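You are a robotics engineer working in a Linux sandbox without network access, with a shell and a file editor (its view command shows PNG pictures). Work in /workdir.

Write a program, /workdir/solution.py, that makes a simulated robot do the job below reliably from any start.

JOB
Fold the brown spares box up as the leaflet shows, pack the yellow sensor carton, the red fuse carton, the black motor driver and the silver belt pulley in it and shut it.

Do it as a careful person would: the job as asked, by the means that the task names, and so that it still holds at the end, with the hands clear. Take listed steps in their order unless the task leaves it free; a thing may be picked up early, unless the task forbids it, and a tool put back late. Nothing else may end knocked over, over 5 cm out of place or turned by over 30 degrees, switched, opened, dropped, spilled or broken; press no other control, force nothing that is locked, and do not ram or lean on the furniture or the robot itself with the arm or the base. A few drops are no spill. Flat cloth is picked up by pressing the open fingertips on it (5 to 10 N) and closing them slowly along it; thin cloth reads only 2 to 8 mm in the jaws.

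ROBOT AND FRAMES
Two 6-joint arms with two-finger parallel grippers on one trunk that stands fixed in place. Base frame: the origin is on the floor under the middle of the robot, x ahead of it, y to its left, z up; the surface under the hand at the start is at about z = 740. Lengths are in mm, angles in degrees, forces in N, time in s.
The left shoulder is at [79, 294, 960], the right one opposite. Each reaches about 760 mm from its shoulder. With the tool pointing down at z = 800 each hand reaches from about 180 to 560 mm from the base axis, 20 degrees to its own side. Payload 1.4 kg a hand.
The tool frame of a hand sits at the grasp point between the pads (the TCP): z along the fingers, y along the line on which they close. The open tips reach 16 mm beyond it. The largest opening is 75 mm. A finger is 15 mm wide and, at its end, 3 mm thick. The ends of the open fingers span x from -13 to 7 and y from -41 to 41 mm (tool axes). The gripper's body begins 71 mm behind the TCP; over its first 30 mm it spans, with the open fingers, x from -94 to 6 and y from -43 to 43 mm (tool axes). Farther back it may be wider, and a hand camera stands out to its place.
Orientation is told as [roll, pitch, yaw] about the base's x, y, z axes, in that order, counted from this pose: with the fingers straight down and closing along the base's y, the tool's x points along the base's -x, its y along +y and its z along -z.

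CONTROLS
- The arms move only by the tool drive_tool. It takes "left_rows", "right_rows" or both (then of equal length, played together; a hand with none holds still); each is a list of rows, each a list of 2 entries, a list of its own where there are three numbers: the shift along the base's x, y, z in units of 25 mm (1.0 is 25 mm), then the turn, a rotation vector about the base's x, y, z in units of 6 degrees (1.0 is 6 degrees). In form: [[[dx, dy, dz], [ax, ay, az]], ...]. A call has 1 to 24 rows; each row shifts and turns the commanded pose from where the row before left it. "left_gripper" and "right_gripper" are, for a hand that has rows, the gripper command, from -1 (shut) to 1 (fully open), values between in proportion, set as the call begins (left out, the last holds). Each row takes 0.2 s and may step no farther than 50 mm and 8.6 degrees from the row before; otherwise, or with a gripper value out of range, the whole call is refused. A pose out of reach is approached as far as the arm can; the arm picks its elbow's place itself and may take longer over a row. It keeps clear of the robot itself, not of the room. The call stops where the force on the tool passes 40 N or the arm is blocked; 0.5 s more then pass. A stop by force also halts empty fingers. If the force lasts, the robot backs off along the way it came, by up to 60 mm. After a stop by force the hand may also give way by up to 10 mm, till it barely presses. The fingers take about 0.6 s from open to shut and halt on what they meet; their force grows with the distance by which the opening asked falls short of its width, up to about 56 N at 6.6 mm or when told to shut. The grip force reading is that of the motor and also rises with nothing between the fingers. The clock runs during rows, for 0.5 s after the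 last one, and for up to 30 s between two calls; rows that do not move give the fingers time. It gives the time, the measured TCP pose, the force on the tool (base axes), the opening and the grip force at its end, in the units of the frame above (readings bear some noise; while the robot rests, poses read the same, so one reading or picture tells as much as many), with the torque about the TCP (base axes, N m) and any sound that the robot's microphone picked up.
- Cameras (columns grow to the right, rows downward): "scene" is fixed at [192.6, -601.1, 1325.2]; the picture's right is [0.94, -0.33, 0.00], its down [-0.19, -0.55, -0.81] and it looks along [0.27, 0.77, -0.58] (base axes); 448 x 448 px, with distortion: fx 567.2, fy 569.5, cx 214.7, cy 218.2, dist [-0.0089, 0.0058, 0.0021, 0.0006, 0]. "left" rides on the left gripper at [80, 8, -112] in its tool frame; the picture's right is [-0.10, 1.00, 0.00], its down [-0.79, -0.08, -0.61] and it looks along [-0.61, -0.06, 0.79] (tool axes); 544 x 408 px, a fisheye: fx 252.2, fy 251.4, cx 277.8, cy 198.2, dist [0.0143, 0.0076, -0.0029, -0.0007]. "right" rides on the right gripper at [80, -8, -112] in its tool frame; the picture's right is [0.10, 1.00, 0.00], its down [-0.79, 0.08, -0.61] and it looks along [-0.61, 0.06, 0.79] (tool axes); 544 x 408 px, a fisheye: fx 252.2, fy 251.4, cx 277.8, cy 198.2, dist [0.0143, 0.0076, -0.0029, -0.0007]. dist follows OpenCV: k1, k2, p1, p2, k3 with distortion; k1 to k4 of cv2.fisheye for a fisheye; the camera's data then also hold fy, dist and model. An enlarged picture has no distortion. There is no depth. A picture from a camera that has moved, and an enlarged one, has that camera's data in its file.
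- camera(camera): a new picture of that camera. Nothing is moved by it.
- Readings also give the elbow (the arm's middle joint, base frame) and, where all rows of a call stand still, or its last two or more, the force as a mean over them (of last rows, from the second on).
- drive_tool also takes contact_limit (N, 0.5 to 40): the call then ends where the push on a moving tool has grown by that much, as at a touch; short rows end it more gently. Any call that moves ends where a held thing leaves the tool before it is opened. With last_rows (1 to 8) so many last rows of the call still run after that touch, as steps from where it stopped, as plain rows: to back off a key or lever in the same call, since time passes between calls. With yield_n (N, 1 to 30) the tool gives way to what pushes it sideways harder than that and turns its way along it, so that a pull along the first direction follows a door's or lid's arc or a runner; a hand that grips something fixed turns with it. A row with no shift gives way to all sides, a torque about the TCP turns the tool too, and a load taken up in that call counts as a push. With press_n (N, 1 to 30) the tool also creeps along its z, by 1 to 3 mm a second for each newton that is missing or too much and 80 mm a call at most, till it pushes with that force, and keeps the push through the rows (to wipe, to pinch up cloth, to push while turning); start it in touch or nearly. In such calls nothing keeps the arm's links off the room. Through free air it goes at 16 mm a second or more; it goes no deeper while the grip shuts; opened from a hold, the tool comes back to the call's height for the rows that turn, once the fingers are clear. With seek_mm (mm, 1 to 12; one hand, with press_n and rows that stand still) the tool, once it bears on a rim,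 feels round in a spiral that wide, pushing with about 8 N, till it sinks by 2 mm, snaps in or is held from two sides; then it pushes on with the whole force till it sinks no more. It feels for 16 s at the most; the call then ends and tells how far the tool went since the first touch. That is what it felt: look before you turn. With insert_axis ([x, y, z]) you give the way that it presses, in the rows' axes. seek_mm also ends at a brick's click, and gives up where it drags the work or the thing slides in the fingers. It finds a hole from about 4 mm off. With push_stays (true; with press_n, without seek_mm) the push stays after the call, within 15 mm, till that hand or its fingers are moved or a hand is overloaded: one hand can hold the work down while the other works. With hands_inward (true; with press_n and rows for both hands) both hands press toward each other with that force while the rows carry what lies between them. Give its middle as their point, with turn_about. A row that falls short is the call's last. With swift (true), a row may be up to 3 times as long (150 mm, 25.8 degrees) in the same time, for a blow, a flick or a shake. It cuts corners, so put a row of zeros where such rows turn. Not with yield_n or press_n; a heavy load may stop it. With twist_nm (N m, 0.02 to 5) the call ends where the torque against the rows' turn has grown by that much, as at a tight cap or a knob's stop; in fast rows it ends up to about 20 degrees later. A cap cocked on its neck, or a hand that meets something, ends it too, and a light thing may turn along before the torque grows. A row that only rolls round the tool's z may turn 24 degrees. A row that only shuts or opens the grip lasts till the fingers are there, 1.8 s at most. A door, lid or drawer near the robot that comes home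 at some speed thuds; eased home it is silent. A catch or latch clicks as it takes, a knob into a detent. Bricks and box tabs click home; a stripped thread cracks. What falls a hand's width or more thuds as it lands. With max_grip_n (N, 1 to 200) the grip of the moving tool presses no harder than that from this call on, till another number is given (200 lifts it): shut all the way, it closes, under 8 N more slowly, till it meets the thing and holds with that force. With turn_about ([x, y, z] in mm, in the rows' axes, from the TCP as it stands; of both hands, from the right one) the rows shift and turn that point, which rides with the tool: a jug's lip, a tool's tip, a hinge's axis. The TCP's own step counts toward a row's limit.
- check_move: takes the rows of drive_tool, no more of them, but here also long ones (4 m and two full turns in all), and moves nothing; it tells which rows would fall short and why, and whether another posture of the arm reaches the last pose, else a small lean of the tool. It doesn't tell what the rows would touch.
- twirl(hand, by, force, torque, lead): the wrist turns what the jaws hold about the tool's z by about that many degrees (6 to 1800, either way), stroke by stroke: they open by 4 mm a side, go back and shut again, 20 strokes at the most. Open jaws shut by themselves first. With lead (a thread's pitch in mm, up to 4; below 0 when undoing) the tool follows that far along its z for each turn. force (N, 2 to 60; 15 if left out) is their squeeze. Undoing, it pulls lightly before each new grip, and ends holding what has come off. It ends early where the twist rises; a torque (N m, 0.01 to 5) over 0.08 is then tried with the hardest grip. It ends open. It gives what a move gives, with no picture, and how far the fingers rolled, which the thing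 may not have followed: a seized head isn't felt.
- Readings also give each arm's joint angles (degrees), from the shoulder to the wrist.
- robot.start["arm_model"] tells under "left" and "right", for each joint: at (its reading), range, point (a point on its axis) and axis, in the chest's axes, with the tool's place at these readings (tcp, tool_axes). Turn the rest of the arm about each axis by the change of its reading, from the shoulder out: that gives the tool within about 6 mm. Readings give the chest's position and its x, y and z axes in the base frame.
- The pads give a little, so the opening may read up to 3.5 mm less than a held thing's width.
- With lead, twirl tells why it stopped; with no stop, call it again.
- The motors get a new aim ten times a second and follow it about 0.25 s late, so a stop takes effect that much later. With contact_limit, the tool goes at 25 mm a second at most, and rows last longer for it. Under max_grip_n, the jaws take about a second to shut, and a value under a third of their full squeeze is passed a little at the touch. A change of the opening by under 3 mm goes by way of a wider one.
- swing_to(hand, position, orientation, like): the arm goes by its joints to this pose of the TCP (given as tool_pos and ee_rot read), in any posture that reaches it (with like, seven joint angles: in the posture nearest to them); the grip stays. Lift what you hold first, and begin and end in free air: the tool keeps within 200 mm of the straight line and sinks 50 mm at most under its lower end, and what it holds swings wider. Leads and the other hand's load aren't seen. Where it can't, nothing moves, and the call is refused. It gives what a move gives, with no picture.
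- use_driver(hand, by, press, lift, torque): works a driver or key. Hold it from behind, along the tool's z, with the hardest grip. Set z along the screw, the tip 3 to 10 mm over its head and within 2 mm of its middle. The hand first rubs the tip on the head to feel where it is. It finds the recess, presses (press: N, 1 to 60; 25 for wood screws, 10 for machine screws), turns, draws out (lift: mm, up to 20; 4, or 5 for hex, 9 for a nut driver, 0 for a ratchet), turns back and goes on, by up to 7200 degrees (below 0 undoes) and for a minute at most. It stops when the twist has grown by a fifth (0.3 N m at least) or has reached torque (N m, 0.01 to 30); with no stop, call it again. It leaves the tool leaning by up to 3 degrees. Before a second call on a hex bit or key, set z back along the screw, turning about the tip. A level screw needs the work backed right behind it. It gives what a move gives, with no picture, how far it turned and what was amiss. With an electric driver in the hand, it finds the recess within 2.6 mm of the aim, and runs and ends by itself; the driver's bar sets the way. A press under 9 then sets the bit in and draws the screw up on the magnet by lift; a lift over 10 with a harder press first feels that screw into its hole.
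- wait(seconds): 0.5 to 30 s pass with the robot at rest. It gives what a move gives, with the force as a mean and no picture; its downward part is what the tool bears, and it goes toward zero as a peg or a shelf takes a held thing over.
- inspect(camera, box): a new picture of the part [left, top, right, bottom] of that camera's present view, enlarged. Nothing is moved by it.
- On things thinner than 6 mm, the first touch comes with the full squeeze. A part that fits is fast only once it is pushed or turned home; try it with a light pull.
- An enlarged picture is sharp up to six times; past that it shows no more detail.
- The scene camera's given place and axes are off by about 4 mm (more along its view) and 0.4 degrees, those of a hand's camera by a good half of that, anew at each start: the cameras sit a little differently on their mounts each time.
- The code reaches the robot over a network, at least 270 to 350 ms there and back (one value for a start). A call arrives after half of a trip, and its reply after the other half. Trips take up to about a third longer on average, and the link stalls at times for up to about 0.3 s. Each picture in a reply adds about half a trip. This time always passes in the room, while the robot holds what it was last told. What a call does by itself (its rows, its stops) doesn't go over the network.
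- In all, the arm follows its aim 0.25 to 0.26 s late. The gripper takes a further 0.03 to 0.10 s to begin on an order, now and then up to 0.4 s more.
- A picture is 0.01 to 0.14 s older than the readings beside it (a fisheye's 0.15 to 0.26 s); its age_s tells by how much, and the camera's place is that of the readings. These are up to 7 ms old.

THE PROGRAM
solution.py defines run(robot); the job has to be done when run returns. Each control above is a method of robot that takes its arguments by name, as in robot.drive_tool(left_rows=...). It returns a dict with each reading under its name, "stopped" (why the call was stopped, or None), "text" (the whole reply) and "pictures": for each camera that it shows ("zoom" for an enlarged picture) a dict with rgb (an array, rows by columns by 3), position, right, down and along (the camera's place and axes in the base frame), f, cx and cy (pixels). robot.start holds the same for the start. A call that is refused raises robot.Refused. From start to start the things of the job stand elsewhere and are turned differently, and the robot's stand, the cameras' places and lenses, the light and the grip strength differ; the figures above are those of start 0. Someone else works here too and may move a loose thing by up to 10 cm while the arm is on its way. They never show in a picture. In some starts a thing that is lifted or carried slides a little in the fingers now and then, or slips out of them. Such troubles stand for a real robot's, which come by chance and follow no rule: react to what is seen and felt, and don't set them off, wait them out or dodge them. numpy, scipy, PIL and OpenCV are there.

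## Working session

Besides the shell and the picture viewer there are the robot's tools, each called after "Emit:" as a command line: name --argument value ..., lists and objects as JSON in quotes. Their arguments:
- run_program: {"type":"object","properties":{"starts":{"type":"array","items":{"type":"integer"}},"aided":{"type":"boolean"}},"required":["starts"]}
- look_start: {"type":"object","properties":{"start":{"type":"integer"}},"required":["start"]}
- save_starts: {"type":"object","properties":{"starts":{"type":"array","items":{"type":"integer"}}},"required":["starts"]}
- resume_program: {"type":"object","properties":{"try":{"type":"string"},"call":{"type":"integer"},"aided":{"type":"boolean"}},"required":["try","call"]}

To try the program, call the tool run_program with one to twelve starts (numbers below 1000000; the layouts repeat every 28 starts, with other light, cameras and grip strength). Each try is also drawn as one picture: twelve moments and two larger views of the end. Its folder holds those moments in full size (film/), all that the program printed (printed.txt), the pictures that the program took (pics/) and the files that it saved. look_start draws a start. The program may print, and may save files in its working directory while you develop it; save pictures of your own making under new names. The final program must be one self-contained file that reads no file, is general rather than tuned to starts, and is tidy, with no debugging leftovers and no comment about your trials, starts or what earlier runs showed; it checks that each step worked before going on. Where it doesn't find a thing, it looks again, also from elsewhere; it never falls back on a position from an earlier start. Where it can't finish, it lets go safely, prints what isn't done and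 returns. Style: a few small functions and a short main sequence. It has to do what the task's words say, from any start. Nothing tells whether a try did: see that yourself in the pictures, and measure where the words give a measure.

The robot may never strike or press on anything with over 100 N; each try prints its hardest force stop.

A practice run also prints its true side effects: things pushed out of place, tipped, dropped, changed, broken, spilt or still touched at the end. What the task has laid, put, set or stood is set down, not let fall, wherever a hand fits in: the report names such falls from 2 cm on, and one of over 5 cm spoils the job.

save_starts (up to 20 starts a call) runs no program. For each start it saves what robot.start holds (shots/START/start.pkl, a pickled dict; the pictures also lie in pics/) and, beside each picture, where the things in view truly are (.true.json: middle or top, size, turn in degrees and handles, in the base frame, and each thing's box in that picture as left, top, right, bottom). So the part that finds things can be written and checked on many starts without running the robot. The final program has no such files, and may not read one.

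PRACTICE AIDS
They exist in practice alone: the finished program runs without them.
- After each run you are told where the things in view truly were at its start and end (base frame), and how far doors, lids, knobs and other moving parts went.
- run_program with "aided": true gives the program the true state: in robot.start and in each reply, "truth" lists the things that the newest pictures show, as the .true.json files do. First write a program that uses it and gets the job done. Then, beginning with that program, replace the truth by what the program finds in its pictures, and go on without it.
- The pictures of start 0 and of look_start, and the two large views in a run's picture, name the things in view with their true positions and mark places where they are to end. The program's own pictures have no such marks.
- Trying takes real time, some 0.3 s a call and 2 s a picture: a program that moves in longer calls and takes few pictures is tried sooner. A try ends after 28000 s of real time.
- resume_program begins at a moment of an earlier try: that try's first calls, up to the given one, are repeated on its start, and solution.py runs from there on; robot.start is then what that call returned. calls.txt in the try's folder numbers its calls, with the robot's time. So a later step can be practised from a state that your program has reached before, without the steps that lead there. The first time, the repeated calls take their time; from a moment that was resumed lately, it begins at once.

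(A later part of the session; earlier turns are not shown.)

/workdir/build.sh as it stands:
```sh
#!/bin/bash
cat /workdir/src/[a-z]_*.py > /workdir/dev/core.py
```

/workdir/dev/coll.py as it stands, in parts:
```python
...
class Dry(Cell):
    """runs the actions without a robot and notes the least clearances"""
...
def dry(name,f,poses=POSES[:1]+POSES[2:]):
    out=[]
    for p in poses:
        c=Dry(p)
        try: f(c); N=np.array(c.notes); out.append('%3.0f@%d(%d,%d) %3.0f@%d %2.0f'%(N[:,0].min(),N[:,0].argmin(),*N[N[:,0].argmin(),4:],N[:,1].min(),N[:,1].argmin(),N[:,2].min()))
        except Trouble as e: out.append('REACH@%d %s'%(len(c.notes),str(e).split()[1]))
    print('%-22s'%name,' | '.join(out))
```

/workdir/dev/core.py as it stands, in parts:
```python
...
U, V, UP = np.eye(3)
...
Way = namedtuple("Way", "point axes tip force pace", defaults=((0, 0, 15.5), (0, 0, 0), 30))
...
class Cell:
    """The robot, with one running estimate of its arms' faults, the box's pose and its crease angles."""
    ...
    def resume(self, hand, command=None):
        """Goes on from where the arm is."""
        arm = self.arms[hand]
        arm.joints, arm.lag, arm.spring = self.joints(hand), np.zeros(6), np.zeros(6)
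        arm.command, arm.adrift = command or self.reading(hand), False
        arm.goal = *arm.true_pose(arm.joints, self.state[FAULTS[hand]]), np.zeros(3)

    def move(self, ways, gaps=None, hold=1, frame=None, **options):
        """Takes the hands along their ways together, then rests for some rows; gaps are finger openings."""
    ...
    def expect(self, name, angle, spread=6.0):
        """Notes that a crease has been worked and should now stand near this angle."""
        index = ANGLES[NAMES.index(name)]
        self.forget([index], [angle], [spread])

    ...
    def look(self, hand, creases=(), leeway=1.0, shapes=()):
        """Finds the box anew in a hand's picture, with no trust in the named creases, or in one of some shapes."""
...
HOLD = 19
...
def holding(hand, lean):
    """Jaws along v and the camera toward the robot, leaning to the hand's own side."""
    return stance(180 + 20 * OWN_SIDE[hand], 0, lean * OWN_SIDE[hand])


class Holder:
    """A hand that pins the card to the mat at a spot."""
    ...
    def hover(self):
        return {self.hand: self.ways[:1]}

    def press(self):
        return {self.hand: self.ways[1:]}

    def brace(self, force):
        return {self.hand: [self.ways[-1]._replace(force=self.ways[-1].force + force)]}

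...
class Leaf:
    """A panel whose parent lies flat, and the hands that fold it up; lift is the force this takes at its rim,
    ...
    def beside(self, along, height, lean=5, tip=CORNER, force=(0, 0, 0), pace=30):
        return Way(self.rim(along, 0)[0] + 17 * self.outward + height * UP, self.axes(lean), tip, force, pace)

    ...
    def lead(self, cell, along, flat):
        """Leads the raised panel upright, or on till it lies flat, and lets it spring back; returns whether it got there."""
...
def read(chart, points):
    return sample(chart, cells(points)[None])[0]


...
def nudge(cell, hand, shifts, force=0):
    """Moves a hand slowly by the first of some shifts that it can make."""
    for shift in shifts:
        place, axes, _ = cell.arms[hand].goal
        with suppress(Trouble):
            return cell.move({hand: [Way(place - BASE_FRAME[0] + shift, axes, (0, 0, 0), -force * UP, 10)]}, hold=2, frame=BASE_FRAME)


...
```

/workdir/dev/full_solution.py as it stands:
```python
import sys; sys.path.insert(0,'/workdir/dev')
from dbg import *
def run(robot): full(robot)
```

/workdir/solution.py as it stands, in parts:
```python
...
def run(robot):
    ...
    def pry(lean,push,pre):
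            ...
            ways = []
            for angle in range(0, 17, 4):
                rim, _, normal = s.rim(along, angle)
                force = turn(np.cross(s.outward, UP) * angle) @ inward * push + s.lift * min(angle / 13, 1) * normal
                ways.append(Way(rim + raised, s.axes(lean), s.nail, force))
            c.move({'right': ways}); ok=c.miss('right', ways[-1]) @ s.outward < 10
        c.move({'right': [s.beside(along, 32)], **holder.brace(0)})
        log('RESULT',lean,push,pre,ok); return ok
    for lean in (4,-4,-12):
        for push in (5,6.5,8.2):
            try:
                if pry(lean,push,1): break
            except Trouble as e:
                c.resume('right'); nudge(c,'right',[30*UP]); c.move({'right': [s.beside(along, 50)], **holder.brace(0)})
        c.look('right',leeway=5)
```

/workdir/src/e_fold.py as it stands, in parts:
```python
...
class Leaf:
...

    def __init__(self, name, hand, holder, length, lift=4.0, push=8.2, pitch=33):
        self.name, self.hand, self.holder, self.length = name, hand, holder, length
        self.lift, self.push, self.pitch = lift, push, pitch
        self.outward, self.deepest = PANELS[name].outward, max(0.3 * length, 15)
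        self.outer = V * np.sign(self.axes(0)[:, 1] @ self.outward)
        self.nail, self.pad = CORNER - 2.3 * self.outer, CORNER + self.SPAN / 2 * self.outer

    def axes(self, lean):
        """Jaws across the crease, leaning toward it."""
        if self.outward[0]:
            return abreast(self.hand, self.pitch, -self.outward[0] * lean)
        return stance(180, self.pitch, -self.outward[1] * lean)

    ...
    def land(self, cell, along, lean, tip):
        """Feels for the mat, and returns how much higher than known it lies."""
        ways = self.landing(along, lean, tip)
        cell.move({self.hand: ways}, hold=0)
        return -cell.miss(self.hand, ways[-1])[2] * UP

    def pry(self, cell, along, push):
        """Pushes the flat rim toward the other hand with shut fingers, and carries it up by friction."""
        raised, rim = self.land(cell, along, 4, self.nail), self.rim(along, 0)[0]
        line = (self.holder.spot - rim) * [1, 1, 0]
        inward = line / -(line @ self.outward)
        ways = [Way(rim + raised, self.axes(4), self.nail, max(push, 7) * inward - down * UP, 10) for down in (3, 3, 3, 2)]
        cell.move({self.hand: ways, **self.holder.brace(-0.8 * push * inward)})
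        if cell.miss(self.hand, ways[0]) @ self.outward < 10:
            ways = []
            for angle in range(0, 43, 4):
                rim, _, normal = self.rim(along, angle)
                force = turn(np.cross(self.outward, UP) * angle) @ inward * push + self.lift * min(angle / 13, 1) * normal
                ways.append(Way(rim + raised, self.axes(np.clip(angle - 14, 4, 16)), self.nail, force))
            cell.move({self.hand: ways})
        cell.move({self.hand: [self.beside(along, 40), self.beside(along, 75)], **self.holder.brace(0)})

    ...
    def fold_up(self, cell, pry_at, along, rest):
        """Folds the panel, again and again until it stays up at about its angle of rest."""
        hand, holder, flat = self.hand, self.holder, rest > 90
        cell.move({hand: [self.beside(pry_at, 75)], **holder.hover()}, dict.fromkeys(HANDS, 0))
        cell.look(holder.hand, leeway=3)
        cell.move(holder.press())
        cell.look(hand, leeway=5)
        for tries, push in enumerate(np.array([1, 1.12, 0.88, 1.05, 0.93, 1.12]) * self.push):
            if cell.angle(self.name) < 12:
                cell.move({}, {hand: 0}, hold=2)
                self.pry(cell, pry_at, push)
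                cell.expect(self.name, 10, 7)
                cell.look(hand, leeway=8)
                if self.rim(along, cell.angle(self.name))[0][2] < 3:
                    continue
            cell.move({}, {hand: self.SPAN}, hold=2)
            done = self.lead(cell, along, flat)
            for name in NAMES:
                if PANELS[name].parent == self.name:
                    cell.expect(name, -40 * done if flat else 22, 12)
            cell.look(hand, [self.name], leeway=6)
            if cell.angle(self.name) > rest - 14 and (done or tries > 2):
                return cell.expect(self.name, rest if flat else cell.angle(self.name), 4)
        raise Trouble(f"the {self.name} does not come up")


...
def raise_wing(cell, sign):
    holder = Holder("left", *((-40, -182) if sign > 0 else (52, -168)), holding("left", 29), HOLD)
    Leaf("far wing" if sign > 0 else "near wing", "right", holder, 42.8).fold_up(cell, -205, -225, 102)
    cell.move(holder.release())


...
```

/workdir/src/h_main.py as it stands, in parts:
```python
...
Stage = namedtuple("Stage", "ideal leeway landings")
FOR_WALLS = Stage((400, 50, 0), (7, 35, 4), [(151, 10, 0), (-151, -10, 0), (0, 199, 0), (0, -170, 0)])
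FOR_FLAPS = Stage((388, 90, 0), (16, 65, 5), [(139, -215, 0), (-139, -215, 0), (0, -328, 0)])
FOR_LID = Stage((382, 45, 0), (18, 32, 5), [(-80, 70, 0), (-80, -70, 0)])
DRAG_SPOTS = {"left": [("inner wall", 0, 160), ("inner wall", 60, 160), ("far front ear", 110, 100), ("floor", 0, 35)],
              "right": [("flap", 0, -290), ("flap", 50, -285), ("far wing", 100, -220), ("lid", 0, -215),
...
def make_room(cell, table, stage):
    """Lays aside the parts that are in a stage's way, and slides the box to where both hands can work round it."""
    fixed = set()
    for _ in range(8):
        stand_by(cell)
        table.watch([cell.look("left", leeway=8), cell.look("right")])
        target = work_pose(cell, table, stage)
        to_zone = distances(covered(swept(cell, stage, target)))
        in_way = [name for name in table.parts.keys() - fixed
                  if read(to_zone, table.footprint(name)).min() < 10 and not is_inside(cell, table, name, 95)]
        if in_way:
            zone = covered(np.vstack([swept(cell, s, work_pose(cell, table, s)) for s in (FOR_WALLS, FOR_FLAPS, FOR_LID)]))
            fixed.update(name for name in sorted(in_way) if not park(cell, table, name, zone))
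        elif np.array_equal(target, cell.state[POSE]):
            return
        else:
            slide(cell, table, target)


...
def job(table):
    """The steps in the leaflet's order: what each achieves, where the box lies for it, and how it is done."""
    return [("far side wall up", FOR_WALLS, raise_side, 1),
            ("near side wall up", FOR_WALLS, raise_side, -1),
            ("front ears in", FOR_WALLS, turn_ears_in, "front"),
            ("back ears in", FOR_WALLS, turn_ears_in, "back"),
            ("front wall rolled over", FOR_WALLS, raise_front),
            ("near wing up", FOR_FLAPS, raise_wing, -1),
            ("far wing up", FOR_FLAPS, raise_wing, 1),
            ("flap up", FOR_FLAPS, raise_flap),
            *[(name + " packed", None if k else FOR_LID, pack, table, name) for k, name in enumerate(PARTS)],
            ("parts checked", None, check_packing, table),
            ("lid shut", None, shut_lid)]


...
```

Emit:
resume_program --try "068_start10" --call 141 --aided true

```text
start 10: the program ran to its end; ended at 463 s after 47 calls; force stops 0; side effects: spares box lid is still touched; picture: runs/091_start10/film.png
truly, at the start (base frame, mm): brown spares box middle [367.0, 24.0, 741.0], turned 157.0 degrees; yellow sensor carton middle [565.0, 170.0, 750.0], turned 21.0 degrees; brown spares box inside top [367.0, 22.0, 743.0], turned 157.0 degrees; red fuse carton middle [617.0, 71.0, 750.0], turned 158.0 degrees; black motor driver middle [631.0, -19.0, 749.0], turned -92.0 degrees; silver belt pulley middle [624.0, -140.0, 750.0], turned -59.0 degrees; yellow plug middle [303.0, -431.0, 746.0], turned -90.0 degrees; yellow plug middle [303.0, -471.0, 746.0], turned -90.0 degrees; yellow plug middle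 [303.0, -391.0, 746.0], turned -90.0 degrees; yellow plug middle [303.0, -511.0, 746.0], turned -90.0 degrees; brown spares box right front ear middle [307.0, 161.0, 741.0], turned to -0.0 degrees (shut 90.0, open 0.0); brown spares box right side middle [267.0, 67.0, 741.0], turned to -0.0 degrees (shut 90.0, open 0.0); yellow lead middle [460.0, -432.0, 743.0]; yellow lead middle [460.0, -472.0, 743.0]; brown spares box front wall middle [408.0, 118.0, 741.0], turned to -0.0 degrees (shut 90.0, open 0.0); brown spares box wall top middle [419.0, 144.0, 741.0], turned to -0.0 degrees (shut 90.0, open 0.0)
truly, at the end (base frame, mm): brown spares box middle [401.0, 88.0, 742.0], turned -176.0 degrees; yellow sensor carton middle [582.0, 172.0, 750.0], turned 14.0 degrees; brown spares box inside top [401.0, 86.0, 743.0], turned -176.0 degrees; red fuse carton middle [617.0, 71.0, 750.0], turned 158.0 degrees; black motor driver middle [631.0, -19.0, 749.0], turned -92.0 degrees; silver belt pulley middle [624.0, -140.0, 750.0], turned -59.0 degrees; brown spares box left back ear middle [462.0, 11.0, 766.0], turned to 74.8 degrees (shut 90.0, open 0.0); brown spares box right lid wing middle [317.0, -121.0, 742.0], turned to 0.1 degrees (shut 90.0, open 0.0); brown spares box left lid wing middle [515.0, -107.0, 742.0], turned to 1.4 degrees (shut 90.0, open 0.0); brown spares box back wall middle [409.0, -14.0, 741.0], turned to -0.1 degrees (shut 90.0, open 0.0); brown spares box lid middle [416.0, -111.0, 741.0], turned to 0.2 degrees (shut 90.0, open 0.0); brown spares box right back ear middle [349.0, 8.0, 769.0], turned to 83.9 degrees (shut 90.0, open 0.0); brown spares box left side middle [484.0, 94.0, 767.0], turned to 91.8 degrees (shut 90.0, open 0.0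); brown spares box lid flap middle [422.0, -203.0, 742.0], turned to 0.2 degrees (shut 90.0, open 0.0); brown spares box right side middle [316.0, 82.0, 767.0], turned to 86.0 degrees (shut 90.0, open 0.0); brown spares box left front ear middle [449.0, 166.0, 766.0], turned to 88.1 degrees (shut 90.0, open 0.0)
truly, parts that move: brown spares box right front ear turns from 90 (shut) to 0 (open) degrees: -0 at the start, -0 to 83.4 on the way, 82.5 at the end; brown spares box right side turns from 90 (shut) to 0 (open) degrees: -0 at the start, -0 to 86 on the way, 86 at the end; brown spares box front wall turns from 90 (shut) to 0 (open) degrees: -0 at the start, -0 to 39.9 on the way, 35.2 at the end; brown spares box wall top turns from 90 (shut) to 0 (open) degrees: -0 at the start, -0 to 9.8 on the way, 8.9 at the end; brown spares box back wall turns from 90 (shut) to 0 (open) degrees: 0.1 at the start, -0.1 to 0.1 on the way, -0.1 at the end; brown spares box right back ear turns from 90 (shut) to 0 (open) degrees: 84.9 at the start, 83.9 to 84.9 on the way, 83.9 at the end; brown spares box left back ear turns from 90 (shut) to 0 (open) degrees: 77.9 at the start, 74.7 to 77.9 on the way, 74.8 at the end; brown spares box inner wall turns from 90 (shut) to 0 (open) degrees: 1.3 at the start, 0.7 to 1.3 on the way, 0.7 at the end
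```

```bash
cd /workdir; cut -c1-150 runs/091_start10/log.txt | tail -n +8
```

```text
 L3 l 107 (400,120,3)
 L4 r 140 (399,88,2)
t384 l(0,155,115)e(-3,0,-3) r(0,-155,115)e(0,-3,-3) 
 L5 l 88 (399,85,2)
 L6 r 133 (399,85,2)
t390 r(-139,-205,75)e(-2,-2,-1) l(62,-150,75)e(-1,0,5) 
 L7 l 133 (393,85,2)
t393 l(62,-150,3)e(-3,-2,-1) b0.9 
 L8 r 156 (397,89,2)
KEEP nw call 157
TRY 4 5 1
t397 r(-139,-205,0)e(-4,-2,-2) b0.5 
t399 r(-122,-205,-3)e(1,1,2) b0.9 l(62,-150,3)e(-2,-3,0) b0.9 
t401 r(-121,-205,10)e(0,0,0) b0.9 NG=9
t403 r(-139,-205,32)e(0,1,-1) l(62,-150,3)e(-3,-1,-1) b0.9 NG=-0
RESULT 4 5 1 True
 L9 r 129 (397,89,2)
TRY -4 5 1
t407 r(-139,-205,0)e(-3,-1,-1) b0.8 
t409 r(-122,-205,-2)e(1,5,2) b0.9 l(62,-150,3)e(-4,-4,-1) b0.9 
t411 r(-121,-205,11)e(56,32,27) b0.1 
t413 r(-139,-205,32)e(1,0,2) l(62,-150,3)e(-3,-3,0) b0.9 
RESULT -4 5 1 False
TRY -4 6.5 1
t416 r(-139,-205,0)e(-4,-2,-1) b0.7 
t419 r(-122,-205,-2)e(3,7,2) b0.8 l(62,-150,3)e(-1,-5,0) b0.9 (402,88,742,4,0)
t421 r(-121,-205,10)e(67,39,32) b0.1 
t422 r(-139,-205,32)e(4,1,3) l(62,-150,3)e(-1,-2,0) b0.9 
RESULT -4 6.5 1 False
TRY -4 8.2 1
t426 r(-139,-205,0)e(-4,-1,-2) b0.7 
[blocked]
t430 r(-122,-205,-3)e(65,35,25) b0.1 l(62,-150,3)e(-1,-5,1) b0.9 
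t432 r(-139,-205,32)e(3,-1,1) l(62,-150,3)e(-4,-4,0) b0.9 
RESULT -4 8.2 1 False
 L10 r 131 (397,86,4)
TRY -12 5 1
t436 r(-139,-205,0)e(-4,-3,-1) b0.8 
t438 r(-122,-205,-2)e(-24,-7,-1) b1.4 l(62,-150,3)e(-8,-3,-1) b0.9 
t440 r(-121,-205,11)e(56,32,34) b0.0 
t443 r(-139,-205,32)e(0,-2,1) l(62,-150,3)e(-9,-2,-1) b0.9 
RESULT -12 5 1 False
TRY -12 6.5 1
t446 r(-139,-205,0)e(-4,-4,-1) b0.7 
t448 r(-122,-205,-2)e(-25,-8,0) b1.3 l(62,-150,3)e(-7,-2,-1) b0.9 
t450 r(-121,-205,10)e(67,38,41) b0.0 
t453 r(-139,-205,32)e(2,-1,0) l(62,-150,3)e(-9,-1,-1) b0.9 
RESULT -12 6.5 1 False
TRY -12 8.2 1
t456 r(-139,-205,0)e(-4,-3,-1) b0.8 
t458 r(-122,-205,-2)e(-25,-8,-1) b1.2 l(62,-150,3)e(-7,-3,-1) b0.9 
t461 r(-121,-205,11)e(82,44,52) b0.0 
t463 r(-139,-205,32)e(2,1,0) l(62,-150,3)e(-8,-1,-1) b0.9 
RESULT -12 8.2 1 False
 L11 r 124 (396,85,4)
```

```bash
cd /workdir && python3 - <<'EOF'
s=open('solution.py').read()
s=s[:s.index("    for lean in (4,-4,-12)")]+'''    for lean in (4,8,13):
        for push in (4,5,6.5,8.2):
            try: pry(lean,push,1)
            except Trouble as e:
                c.resume('right'); nudge(c,'right',[30*UP]); c.move({'right': [s.beside(along, 50)], **holder.brace(0)})
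        c.look('right',leeway=5)
'''
open('solution.py','w').write(s)
EOF
```

```text
(no output)
```

Emit:
resume_program --try "068_start10" --call 141 --aided true

```text
start 10: the program ran to its end; ended at 521 s after 72 calls; force stops 0; side effects: spares box lid is still touched; picture: runs/092_start10/film.png
truly, at the start (base frame, mm): brown spares box middle [367.0, 24.0, 741.0], turned 157.0 degrees; yellow sensor carton middle [565.0, 170.0, 750.0], turned 21.0 degrees; brown spares box inside top [367.0, 22.0, 743.0], turned 157.0 degrees; red fuse carton middle [617.0, 71.0, 750.0], turned 158.0 degrees; black motor driver middle [631.0, -19.0, 749.0], turned -92.0 degrees; silver belt pulley middle [624.0, -140.0, 750.0], turned -59.0 degrees; yellow plug middle [303.0, -431.0, 746.0], turned -90.0 degrees; yellow plug middle [303.0, -471.0, 746.0], turned -90.0 degrees; yellow plug middle [303.0, -391.0, 746.0], turned -90.0 degrees; yellow plug middle [303.0, -511.0, 746.0], turned -90.0 degrees; brown spares box right front ear middle [307.0, 161.0, 741.0], turned to -0.0 degrees (shut 90.0, open 0.0); brown spares box right side middle [267.0, 67.0, 741.0], turned to -0.0 degrees (shut 90.0, open 0.0); yellow lead middle [460.0, -432.0, 743.0]; yellow lead middle [460.0, -472.0, 743.0]; brown spares box front wall middle [408.0, 118.0, 741.0], turned to -0.0 degrees (shut 90.0, open 0.0); brown spares box wall top middle [419.0, 144.0, 741.0], turned to -0.0 degrees (shut 90.0, open 0.0)
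truly, at the end (base frame, mm): brown spares box middle [415.0, 115.0, 742.0], turned 180.0 degrees; yellow sensor carton middle [582.0, 172.0, 750.0], turned 14.0 degrees; brown spares box inside top [415.0, 113.0, 743.0], turned 180.0 degrees; red fuse carton middle [617.0, 71.0, 750.0], turned 158.0 degrees; black motor driver middle [631.0, -19.0, 749.0], turned -92.0 degrees; silver belt pulley middle [624.0, -140.0, 750.0], turned -59.0 degrees; brown spares box left back ear middle [470.0, 34.0, 766.0], turned to 74.8 degrees (shut 90.0, open 0.0); brown spares box right lid wing middle [315.0, -87.0, 742.0], turned to 0.3 degrees (shut 90.0, open 0.0); brown spares box back wall middle [414.0, 13.0, 741.0], turned to -0.1 degrees (shut 90.0, open 0.0); brown spares box left lid wing middle [513.0, -88.0, 742.0], turned to 1.4 degrees (shut 90.0, open 0.0); brown spares box lid middle [414.0, -84.0, 741.0], turned to 0.2 degrees (shut 90.0, open 0.0); brown spares box right back ear middle [357.0, 39.0, 769.0], turned to 83.8 degrees (shut 90.0, open 0.0); brown spares box left side middle [498.0, 115.0, 767.0], turned to 91.8 degrees (shut 90.0, open 0.0); brown spares box lid flap middle [413.0, -177.0, 742.0], turned to 0.3 degrees (shut 90.0, open 0.0); brown spares box right side middle [329.0, 115.0, 767.0], turned to 86.0 degrees (shut 90.0, open 0.0); brown spares box left front ear middle [469.0, 189.0, 766.0], turned to 88.1 degrees (shut 90.0, open 0.0)
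truly, parts that move: brown spares box right front ear turns from 90 (shut) to 0 (open) degrees: -0 at the start, -0 to 83.4 on the way, 82.4 at the end; brown spares box right side turns from 90 (shut) to 0 (open) degrees: -0 at the start, -0 to 86 on the way, 86 at the end; brown spares box front wall turns from 90 (shut) to 0 (open) degrees: -0 at the start, -0 to 39.9 on the way, 34.8 at the end; brown spares box wall top turns from 90 (shut) to 0 (open) degrees: -0 at the start, -0 to 9.8 on the way, 8.9 at the end; brown spares box back wall turns from 90 (shut) to 0 (open) degrees: 0.1 at the start, -0.6 to 0.1 on the way, -0.1 at the end; brown spares box right back ear turns from 90 (shut) to 0 (open) degrees: 84.9 at the start, 83.8 to 84.9 on the way, 83.8 at the end; brown spares box left back ear turns from 90 (shut) to 0 (open) degrees: 77.9 at the start, 74.7 to 77.9 on the way, 74.8 at the end; brown spares box inner wall turns from 90 (shut) to 0 (open) degrees: 1.3 at the start, 0.7 to 1.3 on the way, 0.7 at the end
```

```bash
cd /workdir; sed -n '/KEEP/,$p' runs/092_start10/log.txt | grep -v '205,32)' | grep -v TRY | sed 's/l(62,-150,3)e([^)]*) b0.[89]//' | cut -c1-150 | tr '\n' ' ' | sed 's/\(True\|False\)/\1\n/g'
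```

```text
KEEP nw call 160 t406 r(-139,-205,0)e(-3,-2,-2) b0.6  t409 r(-122,-205,-3)e(0,-1,1) b0.9   t411 r(-121,-205,10)e(-1,-1,-1) b0.9 (406,111,743,0,1) NG=9 RESULT 4 4 1 True
 t415 r(-139,-205,0)e(-4,-3,-2) b0.5  t418 r(-122,-205,-3)e(-1,0,1) b0.9   t420 r(-121,-205,10)e(0,0,-2) b0.9 NG=8 RESULT 4 5 1 True
 t424 r(-139,-205,0)e(-3,-2,-2) b0.6  t427 r(-122,-205,-3)e(0,0,1) b0.9  (409,112,742,0,0) t429 r(-121,-205,10)e(1,0,-1) b0.9 NG=10 RESULT 4 6.5 1 True
 t434 r(-139,-205,0)e(-3,-1,-2) b0.5  [blocked] t438 r(-122,-205,-3)e(4,0,1) b0.9  (411,113,742,0,0) t440 r(-121,-205,9)e(5,0,-3) b0.9 NG=9 RESULT 4 8.2 1 True
  L9 r 122 (403,112,0) t446 r(-139,-205,0)e(-2,-4,-3) b0.5  t448 r(-122,-205,-4)e(0,-1,1) b0.9   t450 r(-121,-205,9)e(0,-1,-1) b0.9 NG=9 RESULT 8 4 1 True
 t455 r(-139,-205,0)e(0,-3,-3) b0.5  t457 r(-122,-205,-4)e(0,-1,1) b0.9   t459 r(-121,-205,9)e(-1,-1,-4) b0.9 NG=8 RESULT 8 5 1 True
 t464 r(-139,-205,0)e(0,-4,-2) b0.5  t466 r(-122,-205,-3)e(0,0,1) b0.9  (413,114,742,0,0) t468 r(-121,-205,9)e(0,0,-2) b0.9 NG=9 RESULT 8 6.5 1 True
 t473 r(-139,-205,0)e(0,-3,-3) b0.5  t476 r(-122,-205,-4)e(0,0,1) b0.9   t478 r(-121,-205,9)e(0,0,-4) b0.9 NG=9 RESULT 8 8.2 1 True
  L10 r 121 (406,114,0) t484 r(-139,-205,0)e(-2,-3,-3) b0.4  t486 r(-122,-205,-4)e(-1,-1,1) b0.9   t488 r(-121,-205,9)e(41,22,13) b0.1  RESULT 13 4 1 False
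 t493 r(-139,-205,0)e(-3,-4,-3) b0.4  t495 r(-122,-205,-4)e(-1,-1,2) b0.9  (415,114,742,0,0) t497 r(-121,-205,9)e(-1,-1,-3) b0.9 NG=8 RESULT 13 5 1 True
 t502 r(-139,-205,0)e(-1,-3,-3) b0.4  t504 r(-122,-205,-4)e(-1,-1,1) b0.9   t506 r(-121,-205,9)e(-1,-2,-3) b0.9 NG=8 RESULT 13 6.5 1 True
 t511 r(-139,-205,0)e(-2,-2,-3) b0.4  t514 r(-122,-205,-4)e(-2,-1,1) b0.9   [blocked] t518 r(-121,-205,9)e(48,20,13) b0.4  RESULT 13 8.2 1 False
  L11 r 112 (407,114,0) 
```

```bash
cd /workdir && cat > tmp/t15.py <<'EOF'
import sys; sys.path.insert(0,'dev')
from coll import *
U_=[]
_f=Cell.feasible
def feas(s,h,ch):
    k=_f(s,h,ch); U_.append(k); return k
Dry.feasible=feas
def leafrun(c,l,pry_at,along):
    c.move({l.hand:[l.beside(pry_at,75)],**l.holder.hover()}); c.move(l.holder.press()); l.pry(c,pry_at,l.push); c.expect(l.name,12); l.lead(c,along,True)
for pitch in (33,20):
  for y in (20,60,100):
    U_.clear(); dry('fs %d %d'%(pitch,y),lambda c: leafrun(c,Leaf("far side", "left", Holder("right", -44, -26, holding("right", 29), HOLD), 50.5,pitch=pitch),0,20),[(x,y,0) for x in (355,370,385,400)]); print(U_)
for pitch in (33,25):
  for y in (20,60,100):
    U_.clear(); dry('ns %d %d'%(pitch,y),lambda c: leafrun(c,Leaf("near side", "right", Holder("left", 33, 26, holding("left", 29), HOLD), 50.5,pitch=pitch),0,-20),[(x,y,0) for x in (385,395,405)]); print(U_)
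EOF
python3 tmp/t15.py; ./lq 088_start30 0 1 | tr '|' '\n' | cut -c1-130 | sed -n '1,200p' | grep -E 'FS=|NS=|STEP' | sed 's/[lr](-\?[34][43],-\?26,3)[^ ]*//' | tr '\n' ';' | cut -c1-4000
```

```text
fs 33 20                27@4(7,19)   3@13 11 |  26@4(7,19)  17@13 16 |  26@4(7,19)  31@13 22 |  25@4(7,19)  45@13 11
[15, 10, 5, 5]
fs 33 60                28@4(7,19)   5@13 18 |  27@4(7,19)  19@13  7 |  27@4(7,19)  33@13 13 |  27@4(7,19)  47@13 19
[15, 15, 10, 5]
fs 33 100               31@4(7,19)   7@13 20 |  31@4(7,19)  21@13 13 |  31@4(7,19)  35@13 18 |  31@4(7,19)  49@13 24
[15, 15, 10, 5]
fs 20 20                 4@13(7,9)   3@13 22 |   3@4(7,19)  17@13 13 |   2@4(7,19)  31@13  4 | REACH@0 left
[5, 5, 0]
fs 20 60                 3@13(7,9)   5@13 17 |   2@4(7,19)  19@13 24 |   1@4(7,19)  33@13 14 |  -0@4(7,19)  47@13  8
[10, 5, 5, 0]
fs 20 100                6@4(7,19)   7@13 11 |   3@13(7,9)  21@13 16 |   4@13(7,9)  35@13 23 |   4@13(7,9)  49@13 13
[15, 10, 5, 5]
ns 33 20                24@4(13,6)   9@6 31 |  24@4(13,6)  18@6 33 |  24@4(13,6)  28@6 34
[15, 15, 15]
ns 33 60                24@4(13,6)   9@6 39 |  24@4(13,6)  19@6 39 |  24@4(13,6)  28@6 39
[15, 15, 15]
ns 33 100               24@4(13,6)   9@6 39 |  24@4(13,6)  19@6 38 |  24@4(13,6)  29@6 38
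[15, 15, 15]
ns 25 20                12@4(13,6)  10@6 39 |  12@4(13,6)  20@6 39 |  12@4(13,6)  30@6 39
[15, 15, 15]
ns 25 60                12@4(13,6)  11@6 39 |  12@4(13,6)  20@6 39 |  12@4(13,6)  30@6 39
[15, 15, 15]
ns 25 100               12@4(13,6)  11@6 39 |  12@4(13,6)  21@6 38 |  12@4(13,6)  30@6 38
[15, 15, 15]
STEP 0 far side wall up;l(124,0,32)e(-85,2,-29) b0.1 FS=11; L27 l 124 (395,45,0) FS=10;l(152,20,0) g40 FS=1;l(80,20,38) g40  FS=93;l(72,20,35) g40  FS=109;l(63,20,30)e(-8,1,0) g40  FS=135;l(53,20,18)e(6,-1,8) g40 b1.0  FS=138 FFE=-7 FBE=-7;l(53,20,18)e(10,-5,8) g41 b1.0  FS=136 FFE=-3 FBE=-3;l(68,20,33)e(7,-1,2) g40 FS=102 FFE=-0 FBE=-0;l(152,20,75)e(-11,2,3) g40  FS=81; L28 l 184 (394,46,1) FS=84 FFE=-6;l(81,20,37)e(-2,1,-13) g40  FS=104;l(66,20,32)e(8,2,-9) g40 b1.1  FS=113;l(62,20,29)e(9,2,-8) g40 b1.0  FS=124;l(57,20,25)e(10,1,-5) g40 b1.0  FS=134;l(55,20,22)e(12,-2,0) g41 b1.0  FS=136;l(68,20,33) g40 FS=105;l(152,20,75)e(-7,0,4) g40  FS=81;l(81,20,37)e(-3,3,-15) g40 b0.7  FS=105;l(65,20,31)e(9,4,-10) g40 b1.1  FS=115;l(60,20,28)e(10,3,-7) g40 b1.1  FS=126;l(56,20,23)e(11,3,-5) g40 b1.0  FS=135;l(68,20,33) g40 FS=105;l(152,20,75)e(-10,0,2) g40  FS=81; L30 l 175 (391,45,2) FS=87 FFE=-6;l(81,20,37)e(-3,5,-12) g40 b0.7  FS=106;l(66,20,32)e(8,4,-7) g40 b1.1  FS=115;l(61,20,29)e(7,4,-7) g40 b1.0  FS=127;l(56,20,23)e(10,4,-3) g40 b1.1  FS=135;l(68,20,33) g40 FS=103;l(152,20,75)e(-8,0,2) g40  FS=81;STEP 1 near side wall up; L33 r 201 (390,48,3) FS=84 FFE=-2; FS=78;r(-124,0,31)e(-6,-5,-10) NS=28;r(-152,0,75)  NS=9; L36 r 107 (385,51,3) NS=9;r(-124,0,32)e(7,-3,1) NS=55;
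```

```bash
cd /workdir && cp -r src bak/src_092 && python3 - <<'EOF'
import re
p='src/e_fold.py'; s=open(p).read()
def rep(a,b,n=1):
    global s
    assert s.count(a)>=1,a
    s=s.replace(a,b)
rep('self.land(cell, along, 4, self.nail)','self.land(cell, along, 6, self.nail)')
rep('ways = [Way(rim + raised, self.axes(4), self.nail, max(push, 7) * inward - down * UP, 10) for down in (3, 3, 3, 2)]',
    'ways = [Way(rim + raised - UP, self.axes(6), self.nail, push * inward - down * UP, 10) for down in (3, 3, 3, 2)]')
rep('np.clip(angle - 14, 4, 16)','np.clip(angle - 14, 6, 16)')
rep('lift=4.0, push=8.2, pitch=33','lift=4.0, push=7.6, pitch=33')
rep('''        for tries, push in enumerate(np.array([1, 1.12, 0.88, 1.05, 0.93, 1.12]) * self.push):
''','''        leads = 0
        for push in np.array([1, 1.15, 0.88, 1.08, 0.95, 1.15]) * self.push:
''')
rep('''            done = self.lead(cell, along, flat)
''','''            done, leads = self.lead(cell, along, flat), leads + 1
''')
rep('(done or tries > 2)','(done or leads > 1)')
rep('''    holder = Holder("left", *((-40, -182) if sign > 0 else (52, -168)), holding("left", 29), HOLD)
    Leaf("far wing" if sign > 0 else "near wing", "right", holder, 42.8).fold_up(cell, -205, -225, 102)
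''','''    name, spot, pitch = ("far wing", (-40, -182), 33) if sign > 0 else ("near wing", (62, -150), 16)
    holder = Holder("left", *spot, holding("left", 29), HOLD)
    Leaf(name, "right", holder, 42.8, push=7, pitch=pitch).fold_up(cell, -205, -225, 102)
''')
open(p,'w').write(s)
p='src/h_main.py'; s=open(p).read()
rep('''FOR_WALLS = Stage((400, 50, 0), (7, 35, 4), [(151, 10, 0), (-151, -10, 0), (0, 199, 0), (0, -170, 0)])
FOR_FLAPS = Stage((388, 90, 0), (16, 65, 5), [(139, -215, 0), (-139, -215, 0), (0, -328, 0)])
FOR_LID = Stage((382, 45, 0), (18, 32, 5), [(-80, 70, 0), (-80, -70, 0)])
''','''FOR_FAR_SIDE = Stage((375, 65, 0), (9, 30, 5), [(151, 10, 0), (-44, -26, 0)])
FOR_WALLS = Stage((398, 55, 0), (6, 32, 4), [(-151, -10, 0), (0, 199, 0), (0, -170, 0)])
FOR_FLAPS = Stage((402, 100, 0), (11, 30, 5), [(139, -215, 0), (-139, -215, 0), (0, -328, 0)])
FOR_LID = Stage((392, 62, 0), (18, 32, 5), [(-80, 70, 0), (-80, -70, 0)])
STAGES = FOR_FAR_SIDE, FOR_WALLS, FOR_FLAPS, FOR_LID
''')
rep('for s in (FOR_WALLS, FOR_FLAPS, FOR_LID)','for s in STAGES')
rep('("far side wall up", FOR_WALLS','("far side wall up", FOR_FAR_SIDE')
open(p,'w').write(s)
EOF
./build.sh && cp dev/full_solution.py solution.py && python3 -c "
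import sys; sys.path.insert(0,'dev'); import core"
```

```text
(no output)
```

Emit:
run_program --starts '[31,32]' --aided true

```text
start 31: the program ran to its end; ended at 1040 s after 479 calls; force stops 0; side effects: none; picture: runs/093_start31/film.png
truly, at the start (base frame, mm): brown spares box middle [372.0, 113.0, 741.0], turned 141.0 degrees; yellow sensor carton middle [584.0, 162.0, 750.0], turned 25.0 degrees; brown spares box inside top [371.0, 112.0, 743.0], turned 141.0 degrees; red fuse carton middle [583.0, -48.0, 750.0], turned 180.0 degrees; black motor driver middle [570.0, -255.0, 749.0], turned -167.0 degrees; silver belt pulley middle [564.0, 50.0, 750.0], turned -166.0 degrees; brown spares box left lid wing middle [322.0, -106.0, 741.0], turned to 0.0 degrees (shut 90.0, open 0.0); brown spares box right side middle [287.0, 183.0, 741.0], turned to -0.0 degrees (shut 90.0, open 0.0); brown spares box lid middle [247.0, -41.0, 741.0], turned to -0.0 degrees (shut 90.0, open 0.0); brown spares box right back ear middle [223.0, 104.0, 741.0], turned to 0.0 degrees (shut 90.0, open 0.0); brown spares box back wall middle [308.0, 34.0, 741.0], turned to -0.0 degrees (shut 90.0, open 0.0); brown spares box left back ear middle [393.0, -35.0, 741.0], turned to 0.0 degrees (shut 90.0, open 0.0); brown spares box lid flap middle [188.0, -113.0, 741.0], turned to 0.0 degrees (shut 90.0, open 0.0); brown spares box right front ear middle [352.0, 262.0, 741.0], turned to -0.0 degrees (shut 90.0, open 0.0); brown spares box front wall middle [437.0, 193.0, 741.0], turned to -0.0 degrees (shut 90.0, open 0.0); brown spares box left side middle [458.0, 44.0, 741.0], turned to -0.0 degrees (shut 90.0, open 0.0)
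truly, at the end (base frame, mm): brown spares box middle [406.0, 114.0, 741.0], turned -176.0 degrees; brown spares box wall top middle [401.0, 187.0, 793.0], turned to 81.3 degrees (shut 90.0, open 0.0); brown spares box back wall middle [412.0, 37.0, 767.0], turned to 88.3 degrees (shut 90.0, open 0.0); brown spares box front wall middle [400.0, 190.0, 767.0], turned to 89.5 degrees (shut 90.0, open 0.0); brown spares box lid flap middle [401.0, 179.0, 773.0], turned to 88.6 degrees (shut 90.0, open 0.0); brown spares box inner wall middle [401.0, 183.0, 768.0], turned to 97.8 degrees (shut 90.0, open 0.0); brown spares box right back ear middle [356.0, 40.0, 767.0], turned to 96.3 degrees (shut 90.0, open 0.0); brown spares box lid middle [407.0, 107.0, 793.0], turned to 91.2 degrees (shut 90.0, open 0.0); brown spares box right lid wing middle [329.0, 105.0, 774.0], turned to 94.1 degrees (shut 90.0, open 0.0); brown spares box right side middle [322.0, 107.0, 767.0], turned to 89.9 degrees (shut 90.0, open 0.0); brown spares box left side middle [490.0, 120.0, 767.0], turned to 89.9 degrees (shut 90.0, open 0.0); leaflet middle [761.0, -11.0, 873.0], turned -91.0 degrees; yellow lead middle [410.0, -392.0, 743.0]; yellow plug middle [253.0, -391.0, 746.0], turned -90.0 degrees; yellow plug middle [567.0, -391.0, 746.0], turned -90.0 degrees; yellow lead middle [410.0, -432.0, 743.0]
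truly, parts that move: brown spares box left lid wing turns from 90 (shut) to 0 (open) degrees: 0 at the start, 0 to 172 on the way, 102.3 at the end; brown spares box right side turns from 90 (shut) to 0 (open) degrees: -0 at the start, -0 to 159 on the way, 89.9 at the end; brown spares box lid turns from 90 (shut) to 0 (open) degrees: -0 at the start, -0.1 to 92.2 on the way, 91.2 at the end; brown spares box right back ear turns from 90 (shut) to 0 (open) degrees: 0 at the start, -71.7 to 172.1 on the way, 96.3 at the end; brown spares box back wall turns from 90 (shut) to 0 (open) degrees: -0 at the start, -1.2 to 90.7 on the way, 88.3 at the end; brown spares box left back ear turns from 90 (shut) to 0 (open) degrees: 0 at the start, -9.8 to 172.1 on the way, 96.5 at the end; brown spares box lid flap turns from 90 (shut) to 0 (open) degrees: 0 at the start, 0 to 172 on the way, 88.6 at the end; brown spares box right front ear turns from 90 (shut) to 0 (open) degrees: -0 at the start, -71.8 to 143.6 on the way, 89.9 at the end

start 32: the program ran to its end; ended at 1027 s after 472 calls; force stops 0; side effects: none; picture: runs/093_start32/film.png
truly, at the start (base frame, mm): brown spares box middle [284.0, 63.0, 741.0], turned 178.0 degrees; yellow sensor carton middle [443.0, 269.0, 750.0], turned -93.0 degrees; brown spares box inside top [284.0, 61.0, 743.0], turned 178.0 degrees; red fuse carton middle [472.0, 111.0, 750.0], turned 179.0 degrees; black motor driver middle [540.0, 26.0, 749.0], turned 141.0 degrees; silver belt pulley middle [563.0, -193.0, 750.0], turned 159.0 degrees; brown spares box back wall middle [281.0, -39.0, 741.0], turned to -0.0 degrees (shut 90.0, open 0.0); brown spares box lid middle [278.0, -136.0,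 741.0], turned to 0.0 degrees (shut 90.0, open 0.0); brown spares box left lid wing middle [377.0, -143.0, 741.0], turned to 0.0 degrees (shut 90.0, open 0.0); brown spares box left back ear middle [391.0, -42.0, 741.0], turned to 0.0 degrees (shut 90.0, open 0.0); brown spares box left front ear middle [397.0, 162.0, 741.0], turned to -0.0 degrees (shut 90.0, open 0.0); brown spares box inner wall middle [289.0, 222.0, 741.0], turned to -0.0 degrees (shut 90.0, open 0.0); brown spares box wall top middle [288.0, 194.0, 741.0], turned to -0.0 degrees (shut 90.0, open 0.0); brown spares box front wall middle [287.0, 165.0, 741.0], turned to -0.0 degrees (shut 90.0, open 0.0); brown spares box lid flap middle [275.0, -229.0, 741.0], turned to 0.0 degrees (shut 90.0, open 0.0); brown spares box right lid wing middle [179.0, -136.0, 741.0], turned to 0.0 degrees (shut 90.0, open 0.0)
truly, at the end (base frame, mm): brown spares box middle [409.0, 99.0, 741.0], turned -179.0 degrees; yellow sensor carton middle [432.0, 127.0, 753.0], turned -180.0 degrees; brown spares box inside top [409.0, 97.0, 743.0], turned -179.0 degrees; red fuse carton middle [445.0, 74.0, 753.0], turned 180.0 degrees; black motor driver middle [304.0, 350.0, 749.0], turned -180.0 degrees; silver belt pulley middle [582.0, -229.0, 750.0], turned 157.0 degrees; brown spares box wall top middle [408.0, 173.0, 793.0], turned to 81.6 degrees (shut 90.0, open 0.0); brown spares box right lid wing middle [337.0, -105.0, 761.0], turned to 97.8 degrees (shut 90.0, open 0.0); brown spares box inner wall middle [408.0, 169.0, 768.0], turned to 97.5 degrees (shut 90.0, open 0.0); brown spares box front wall middle [408.0, 176.0, 767.0], turned to 89.5 degrees (shut 90.0, open 0.0); brown spares box right side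 middle [325.0, 97.0, 767.0], turned to 89.7 degrees (shut 90.0, open 0.0); brown spares box lid flap middle [416.0, -167.0, 762.0], turned to 102.6 degrees (shut 90.0, open 0.0); brown spares box lid middle [414.0, -100.0, 742.0], turned to -0.1 degrees (shut 90.0, open 0.0); brown spares box right back ear middle [355.0, 30.0, 767.0], turned to 100.6 degrees (shut 90.0, open 0.0); brown spares box left lid wing middle [489.0, -101.0, 761.0], turned to 102.6 degrees (shut 90.0, open 0.0); brown spares box back wall middle [412.0, -3.0, 742.0], turned to 0.0 degrees (shut 90.0, open 0.0)
truly, parts that move: brown spares box back wall turns from 90 (shut) to 0 (open) degrees: -0 at the start, -1.7 to 1.6 on the way, 0 at the end; brown spares box lid turns from 90 (shut) to 0 (open) degrees: 0 at the start, -0.1 to 1.3 on the way, -0.1 at the end; brown spares box left lid wing turns from 90 (shut) to 0 (open) degrees: 0 at the start, 0 to 172 on the way, 102.6 at the end; brown spares box left back ear turns from 90 (shut) to 0 (open) degrees: 0 at the start, -75 to 172.1 on the way, 96.2 at the end; brown spares box left front ear turns from 90 (shut) to 0 (open) degrees: -0 at the start, -75.1 to 147.7 on the way, 89.6 at the end; brown spares box inner wall turns from 90 (shut) to 0 (open) degrees: -0 at the start, -1.9 to 111.4 on the way, 97.5 at the end; brown spares box wall top turns from 90 (shut) to 0 (open) degrees: -0 at the start, -0.3 to 98.1 on the way, 81.6 at the end; brown spares box front wall turns from 90 (shut) to 0 (open) degrees: -0 at the start, -1.4 to 90.5 on the way, 89.5 at the end
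```

```bash
cd /workdir; ./sm 093
```

```text
093_start31: [0 t8] [1 t170] [2 t239] [3 t331] [4 t447] click; [5 t514] [6 t665] [7 t770] [8 t827] [9 t863] [10 t893] [11 t923] [12 t952] [13 t956] t1040
093_start32: [0 t7] [1 t192] [2 t265] [3 t409] [4 t530] click; [5 t599] [6 t721] [7 t793] [8 t852] [9 t890] [10 t920] TROUBLE a move fell short ["left hand out of reach, approached as far as the arm can: row 4 (row 4: the arm would meet the robot's; PRINT Trouble: a move fell short; TROUBLE a move fell short ["left hand out of reach, approached as far as the arm can: row 4 (row 4: the arm would meet the robot's; PRINT Trouble: a move fell short; TROUBLE a move fell short ["left hand out of reach, approached as far as the arm can: row 4 (row 4: the arm would meet the robot's; PRINT Trouble: a move fell short; TROUBLE a move fell short ["left hand out of reach, approached as far as the arm can: row 4 (row 4: the arm would meet the robot's; PRINT Trouble: a move fell short; GAVE UP a move fell short; t1027
```

```bash
cd /workdir && grep -m1 -n TROUBLE runs/093_start32/log.txt | cut -c1-400; ./lq 093_start32 10 10 | tr '|' '\n' | head -12 | cut -c1-330; grep -n 'short' runs/093_start32/calls.txt | head -3 | cut -c1-400; ./lq 093_start32 0 0 | tr '|' '\n' | grep -E 'bla' | cut -c1-200
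```

```text
453:TROUBLE a move fell short ["left hand out of reach, approached as far as the arm can: row 4 (row 4: the arm would meet the robot's body; short by 4.0 mm and 0.0 degrees)"]
/workdir/runs/093_start32
STEP 10 black motor driver packed
l(296,346,88) r(300,-280,130)
 L96 l 261 (400,94,1)
 W bla(294,345,3)
l(294,345,44) g70
 L97 l 188 (398,93,1)
 W
TROUBLE a move fell short ["left hand out of reach, approached as far as the arm can: row 4 (row 4: the arm would meet the robot's body; short by 4.0 mm and 0.0 degrees)"]
PRINT Trouble: a move fell short
l(289,344,35)e(7,2,21) g70
r(294,-281,146)
 W yel(438,262,87) red(465,104,0) bla(530,31,144) sil(556,-185,7)
 W sil(544,-193,3) bla(525,17,137)
l(525,19,8) g42 bla(538,24,750,140,0)
l(525,19,32)e(-5,2,-12) g42 bla(533,26,759,140,1)
l(300,344,56) g42 bla(308,349,793,-176,20)
l(300,344,7)e(-8,4,2) g41 b1.3 bla(304,350,749,-180,0)
 W bla(296,345,0)
 W bla(296,342,-5) yel(434,264,87)
```

View /workdir/runs/093_start32/film.png

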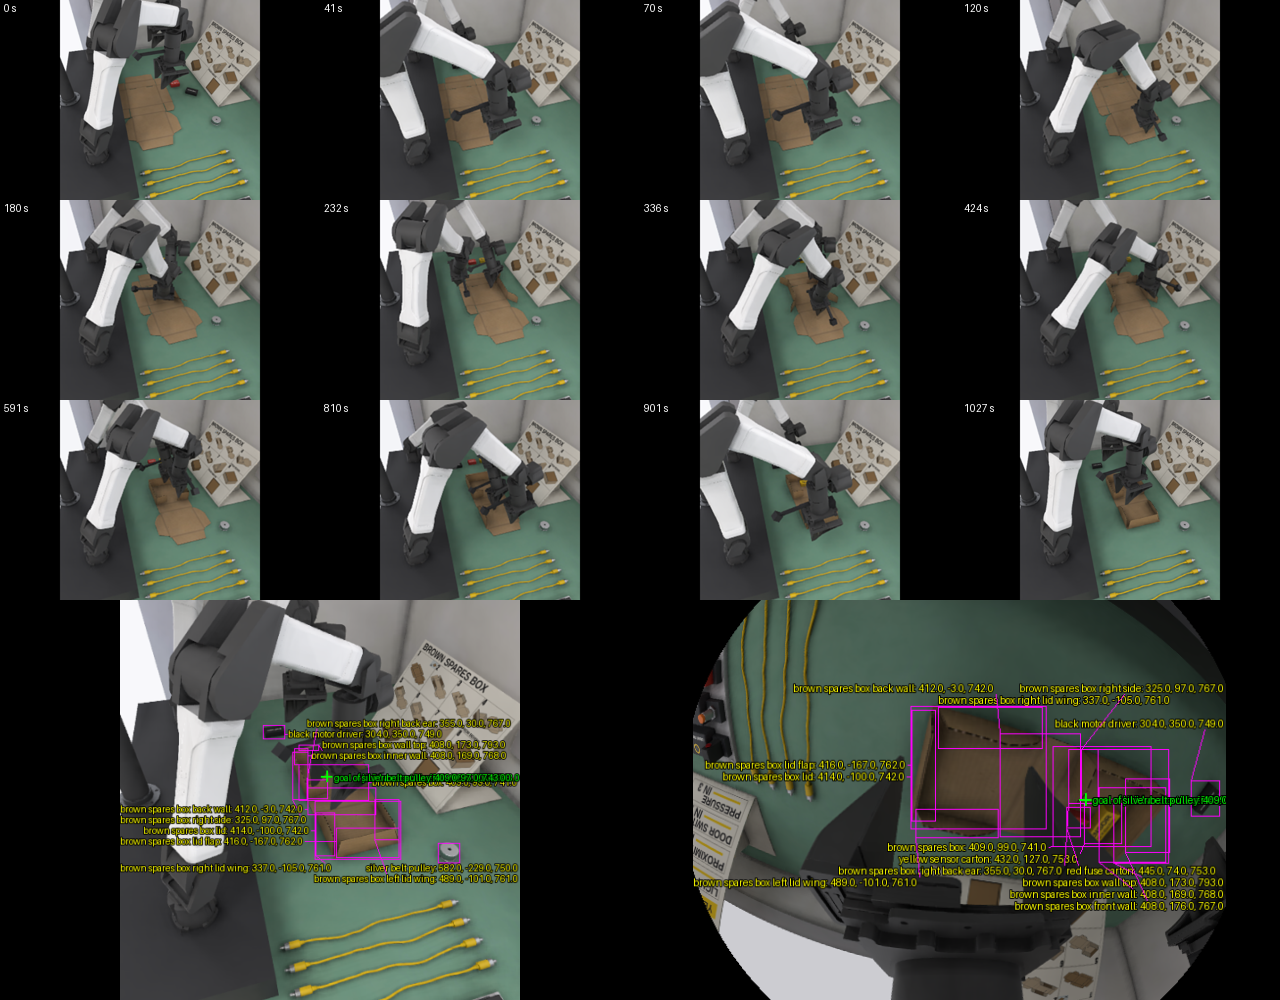

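```bash
cd /workdir && cat > lf <<'EOF'
#!/bin/bash
# only the true crease angles of a run's steps, move by move
/workdir/lg "$@" | tr '|' '\n' | awk '/^STEP/{printf "\n%s: ",$0;next} /^ L/{if($0~/=/){printf "L["; for(i=1;i<=NF;i++) if($i~/^(FS|NS|NG|FG|FLAP|FW|L|BW)=/) printf "%s",$i; printf "] "};next} /blocked/{printf "B "} /TROUBLE/{printf "%s ",$0} {s=""; for(i=1;i<=NF;i++) if($i~/^(FS|NS|NG|FG|FLAP|FW|L|BW)=/) s=s $i; if(s!="") printf "%s ",s; if ($0~/[lr]\(-?1[235][0-9],-?[0-9]*,[0-9]*\)e\(-?[2-9][0-9]/) printf "slip "}'; echo
EOF
chmod +x lf; for r in 093_start31 093_start32; do ./lf $r 0 1; ./lf $r 4 7; done
```

```text
STEP 0 far side wall up: FS=37 FS=14 L[FS=13] FS=8 FS=92 FS=113 FS=135 FS=137 FS=97 FS=80 L[FS=87] FS=106 FS=117 FS=127 FS=135 FS=138 FS=95 FS=82 L[FS=84] 
STEP 1 near side wall up: L[] NS=9 slip L[NS=8] NS=105 NS=128 NS=134 NS=137 NS=140 NS=142 NS=145 NS=147 NS=117 NS=93 L[NS=92] FS=80 

STEP 4 front wall rolled over: L[] L[] FW=9 FW=0 L[FW=11] FW=71 FW=33 L[FW=32] FW=91FS=87 NS=90FS=90 FW=89 FS=88 BW=2 BW=-0 L[FW=88] 
STEP 5 near wing up: L[FW=90FS=90] L[] L[] NG=5 L[NG=5] NG=49 NG=21 L[NG=21] NG=16 NG=87 NG=110 NG=113 NG=97 NG=94 NG=103 NG=110 NG=130 NG=171 NG=106 NG=94 L[NG=108] 
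STEP 6 far wing up: L[NG=100] FG=33 FG=13 L[FG=11] FG=4 FG=98 FG=128 FG=134 FG=132 FG=134 FG=152 FG=172 FG=106 FG=102 L[FG=105] 
STEP 7 flap up: L[] L[] 

STEP 0 far side wall up: FS=10 slip L[FS=9] FS=98 FS=127 FS=134 FS=139 FS=142 FS=144 FS=148 FS=102 FS=94 L[FS=100] 
STEP 1 near side wall up: L[FS=95] L[] FS=90 NS=8 slip L[NS=7] NS=105 NS=128 NS=134 NS=137 NS=139 NS=141 NS=144 NS=146 NS=114 NS=92 L[NS=93] 

STEP 4 front wall rolled over: L[] FW=12 FW=-0 L[FW=12] FW=70 FW=33 L[FW=32] FW=90 NS=90 L[FW=92] 
STEP 5 near wing up: L[FW=90FS=90] L[] L[] B NG=16FG=4 FG=2NG=1 NG=5 L[NG=4] NG=45 NG=19 L[NG=18] NG=14 NG=77 NG=112 NG=121 NG=131 NG=136 NG=169 NG=172 NG=106 NG=98 L[NG=105] 
STEP 6 far wing up: L[NG=101] L[] L[] FG=38 FG=16 L[FG=14] FG=14 FG=82 FG=98 FG=147 FG=156 FG=172 FG=106 FG=103 L[FG=99] 
STEP 7 flap up: L[FG=106] L[] L[] 
```

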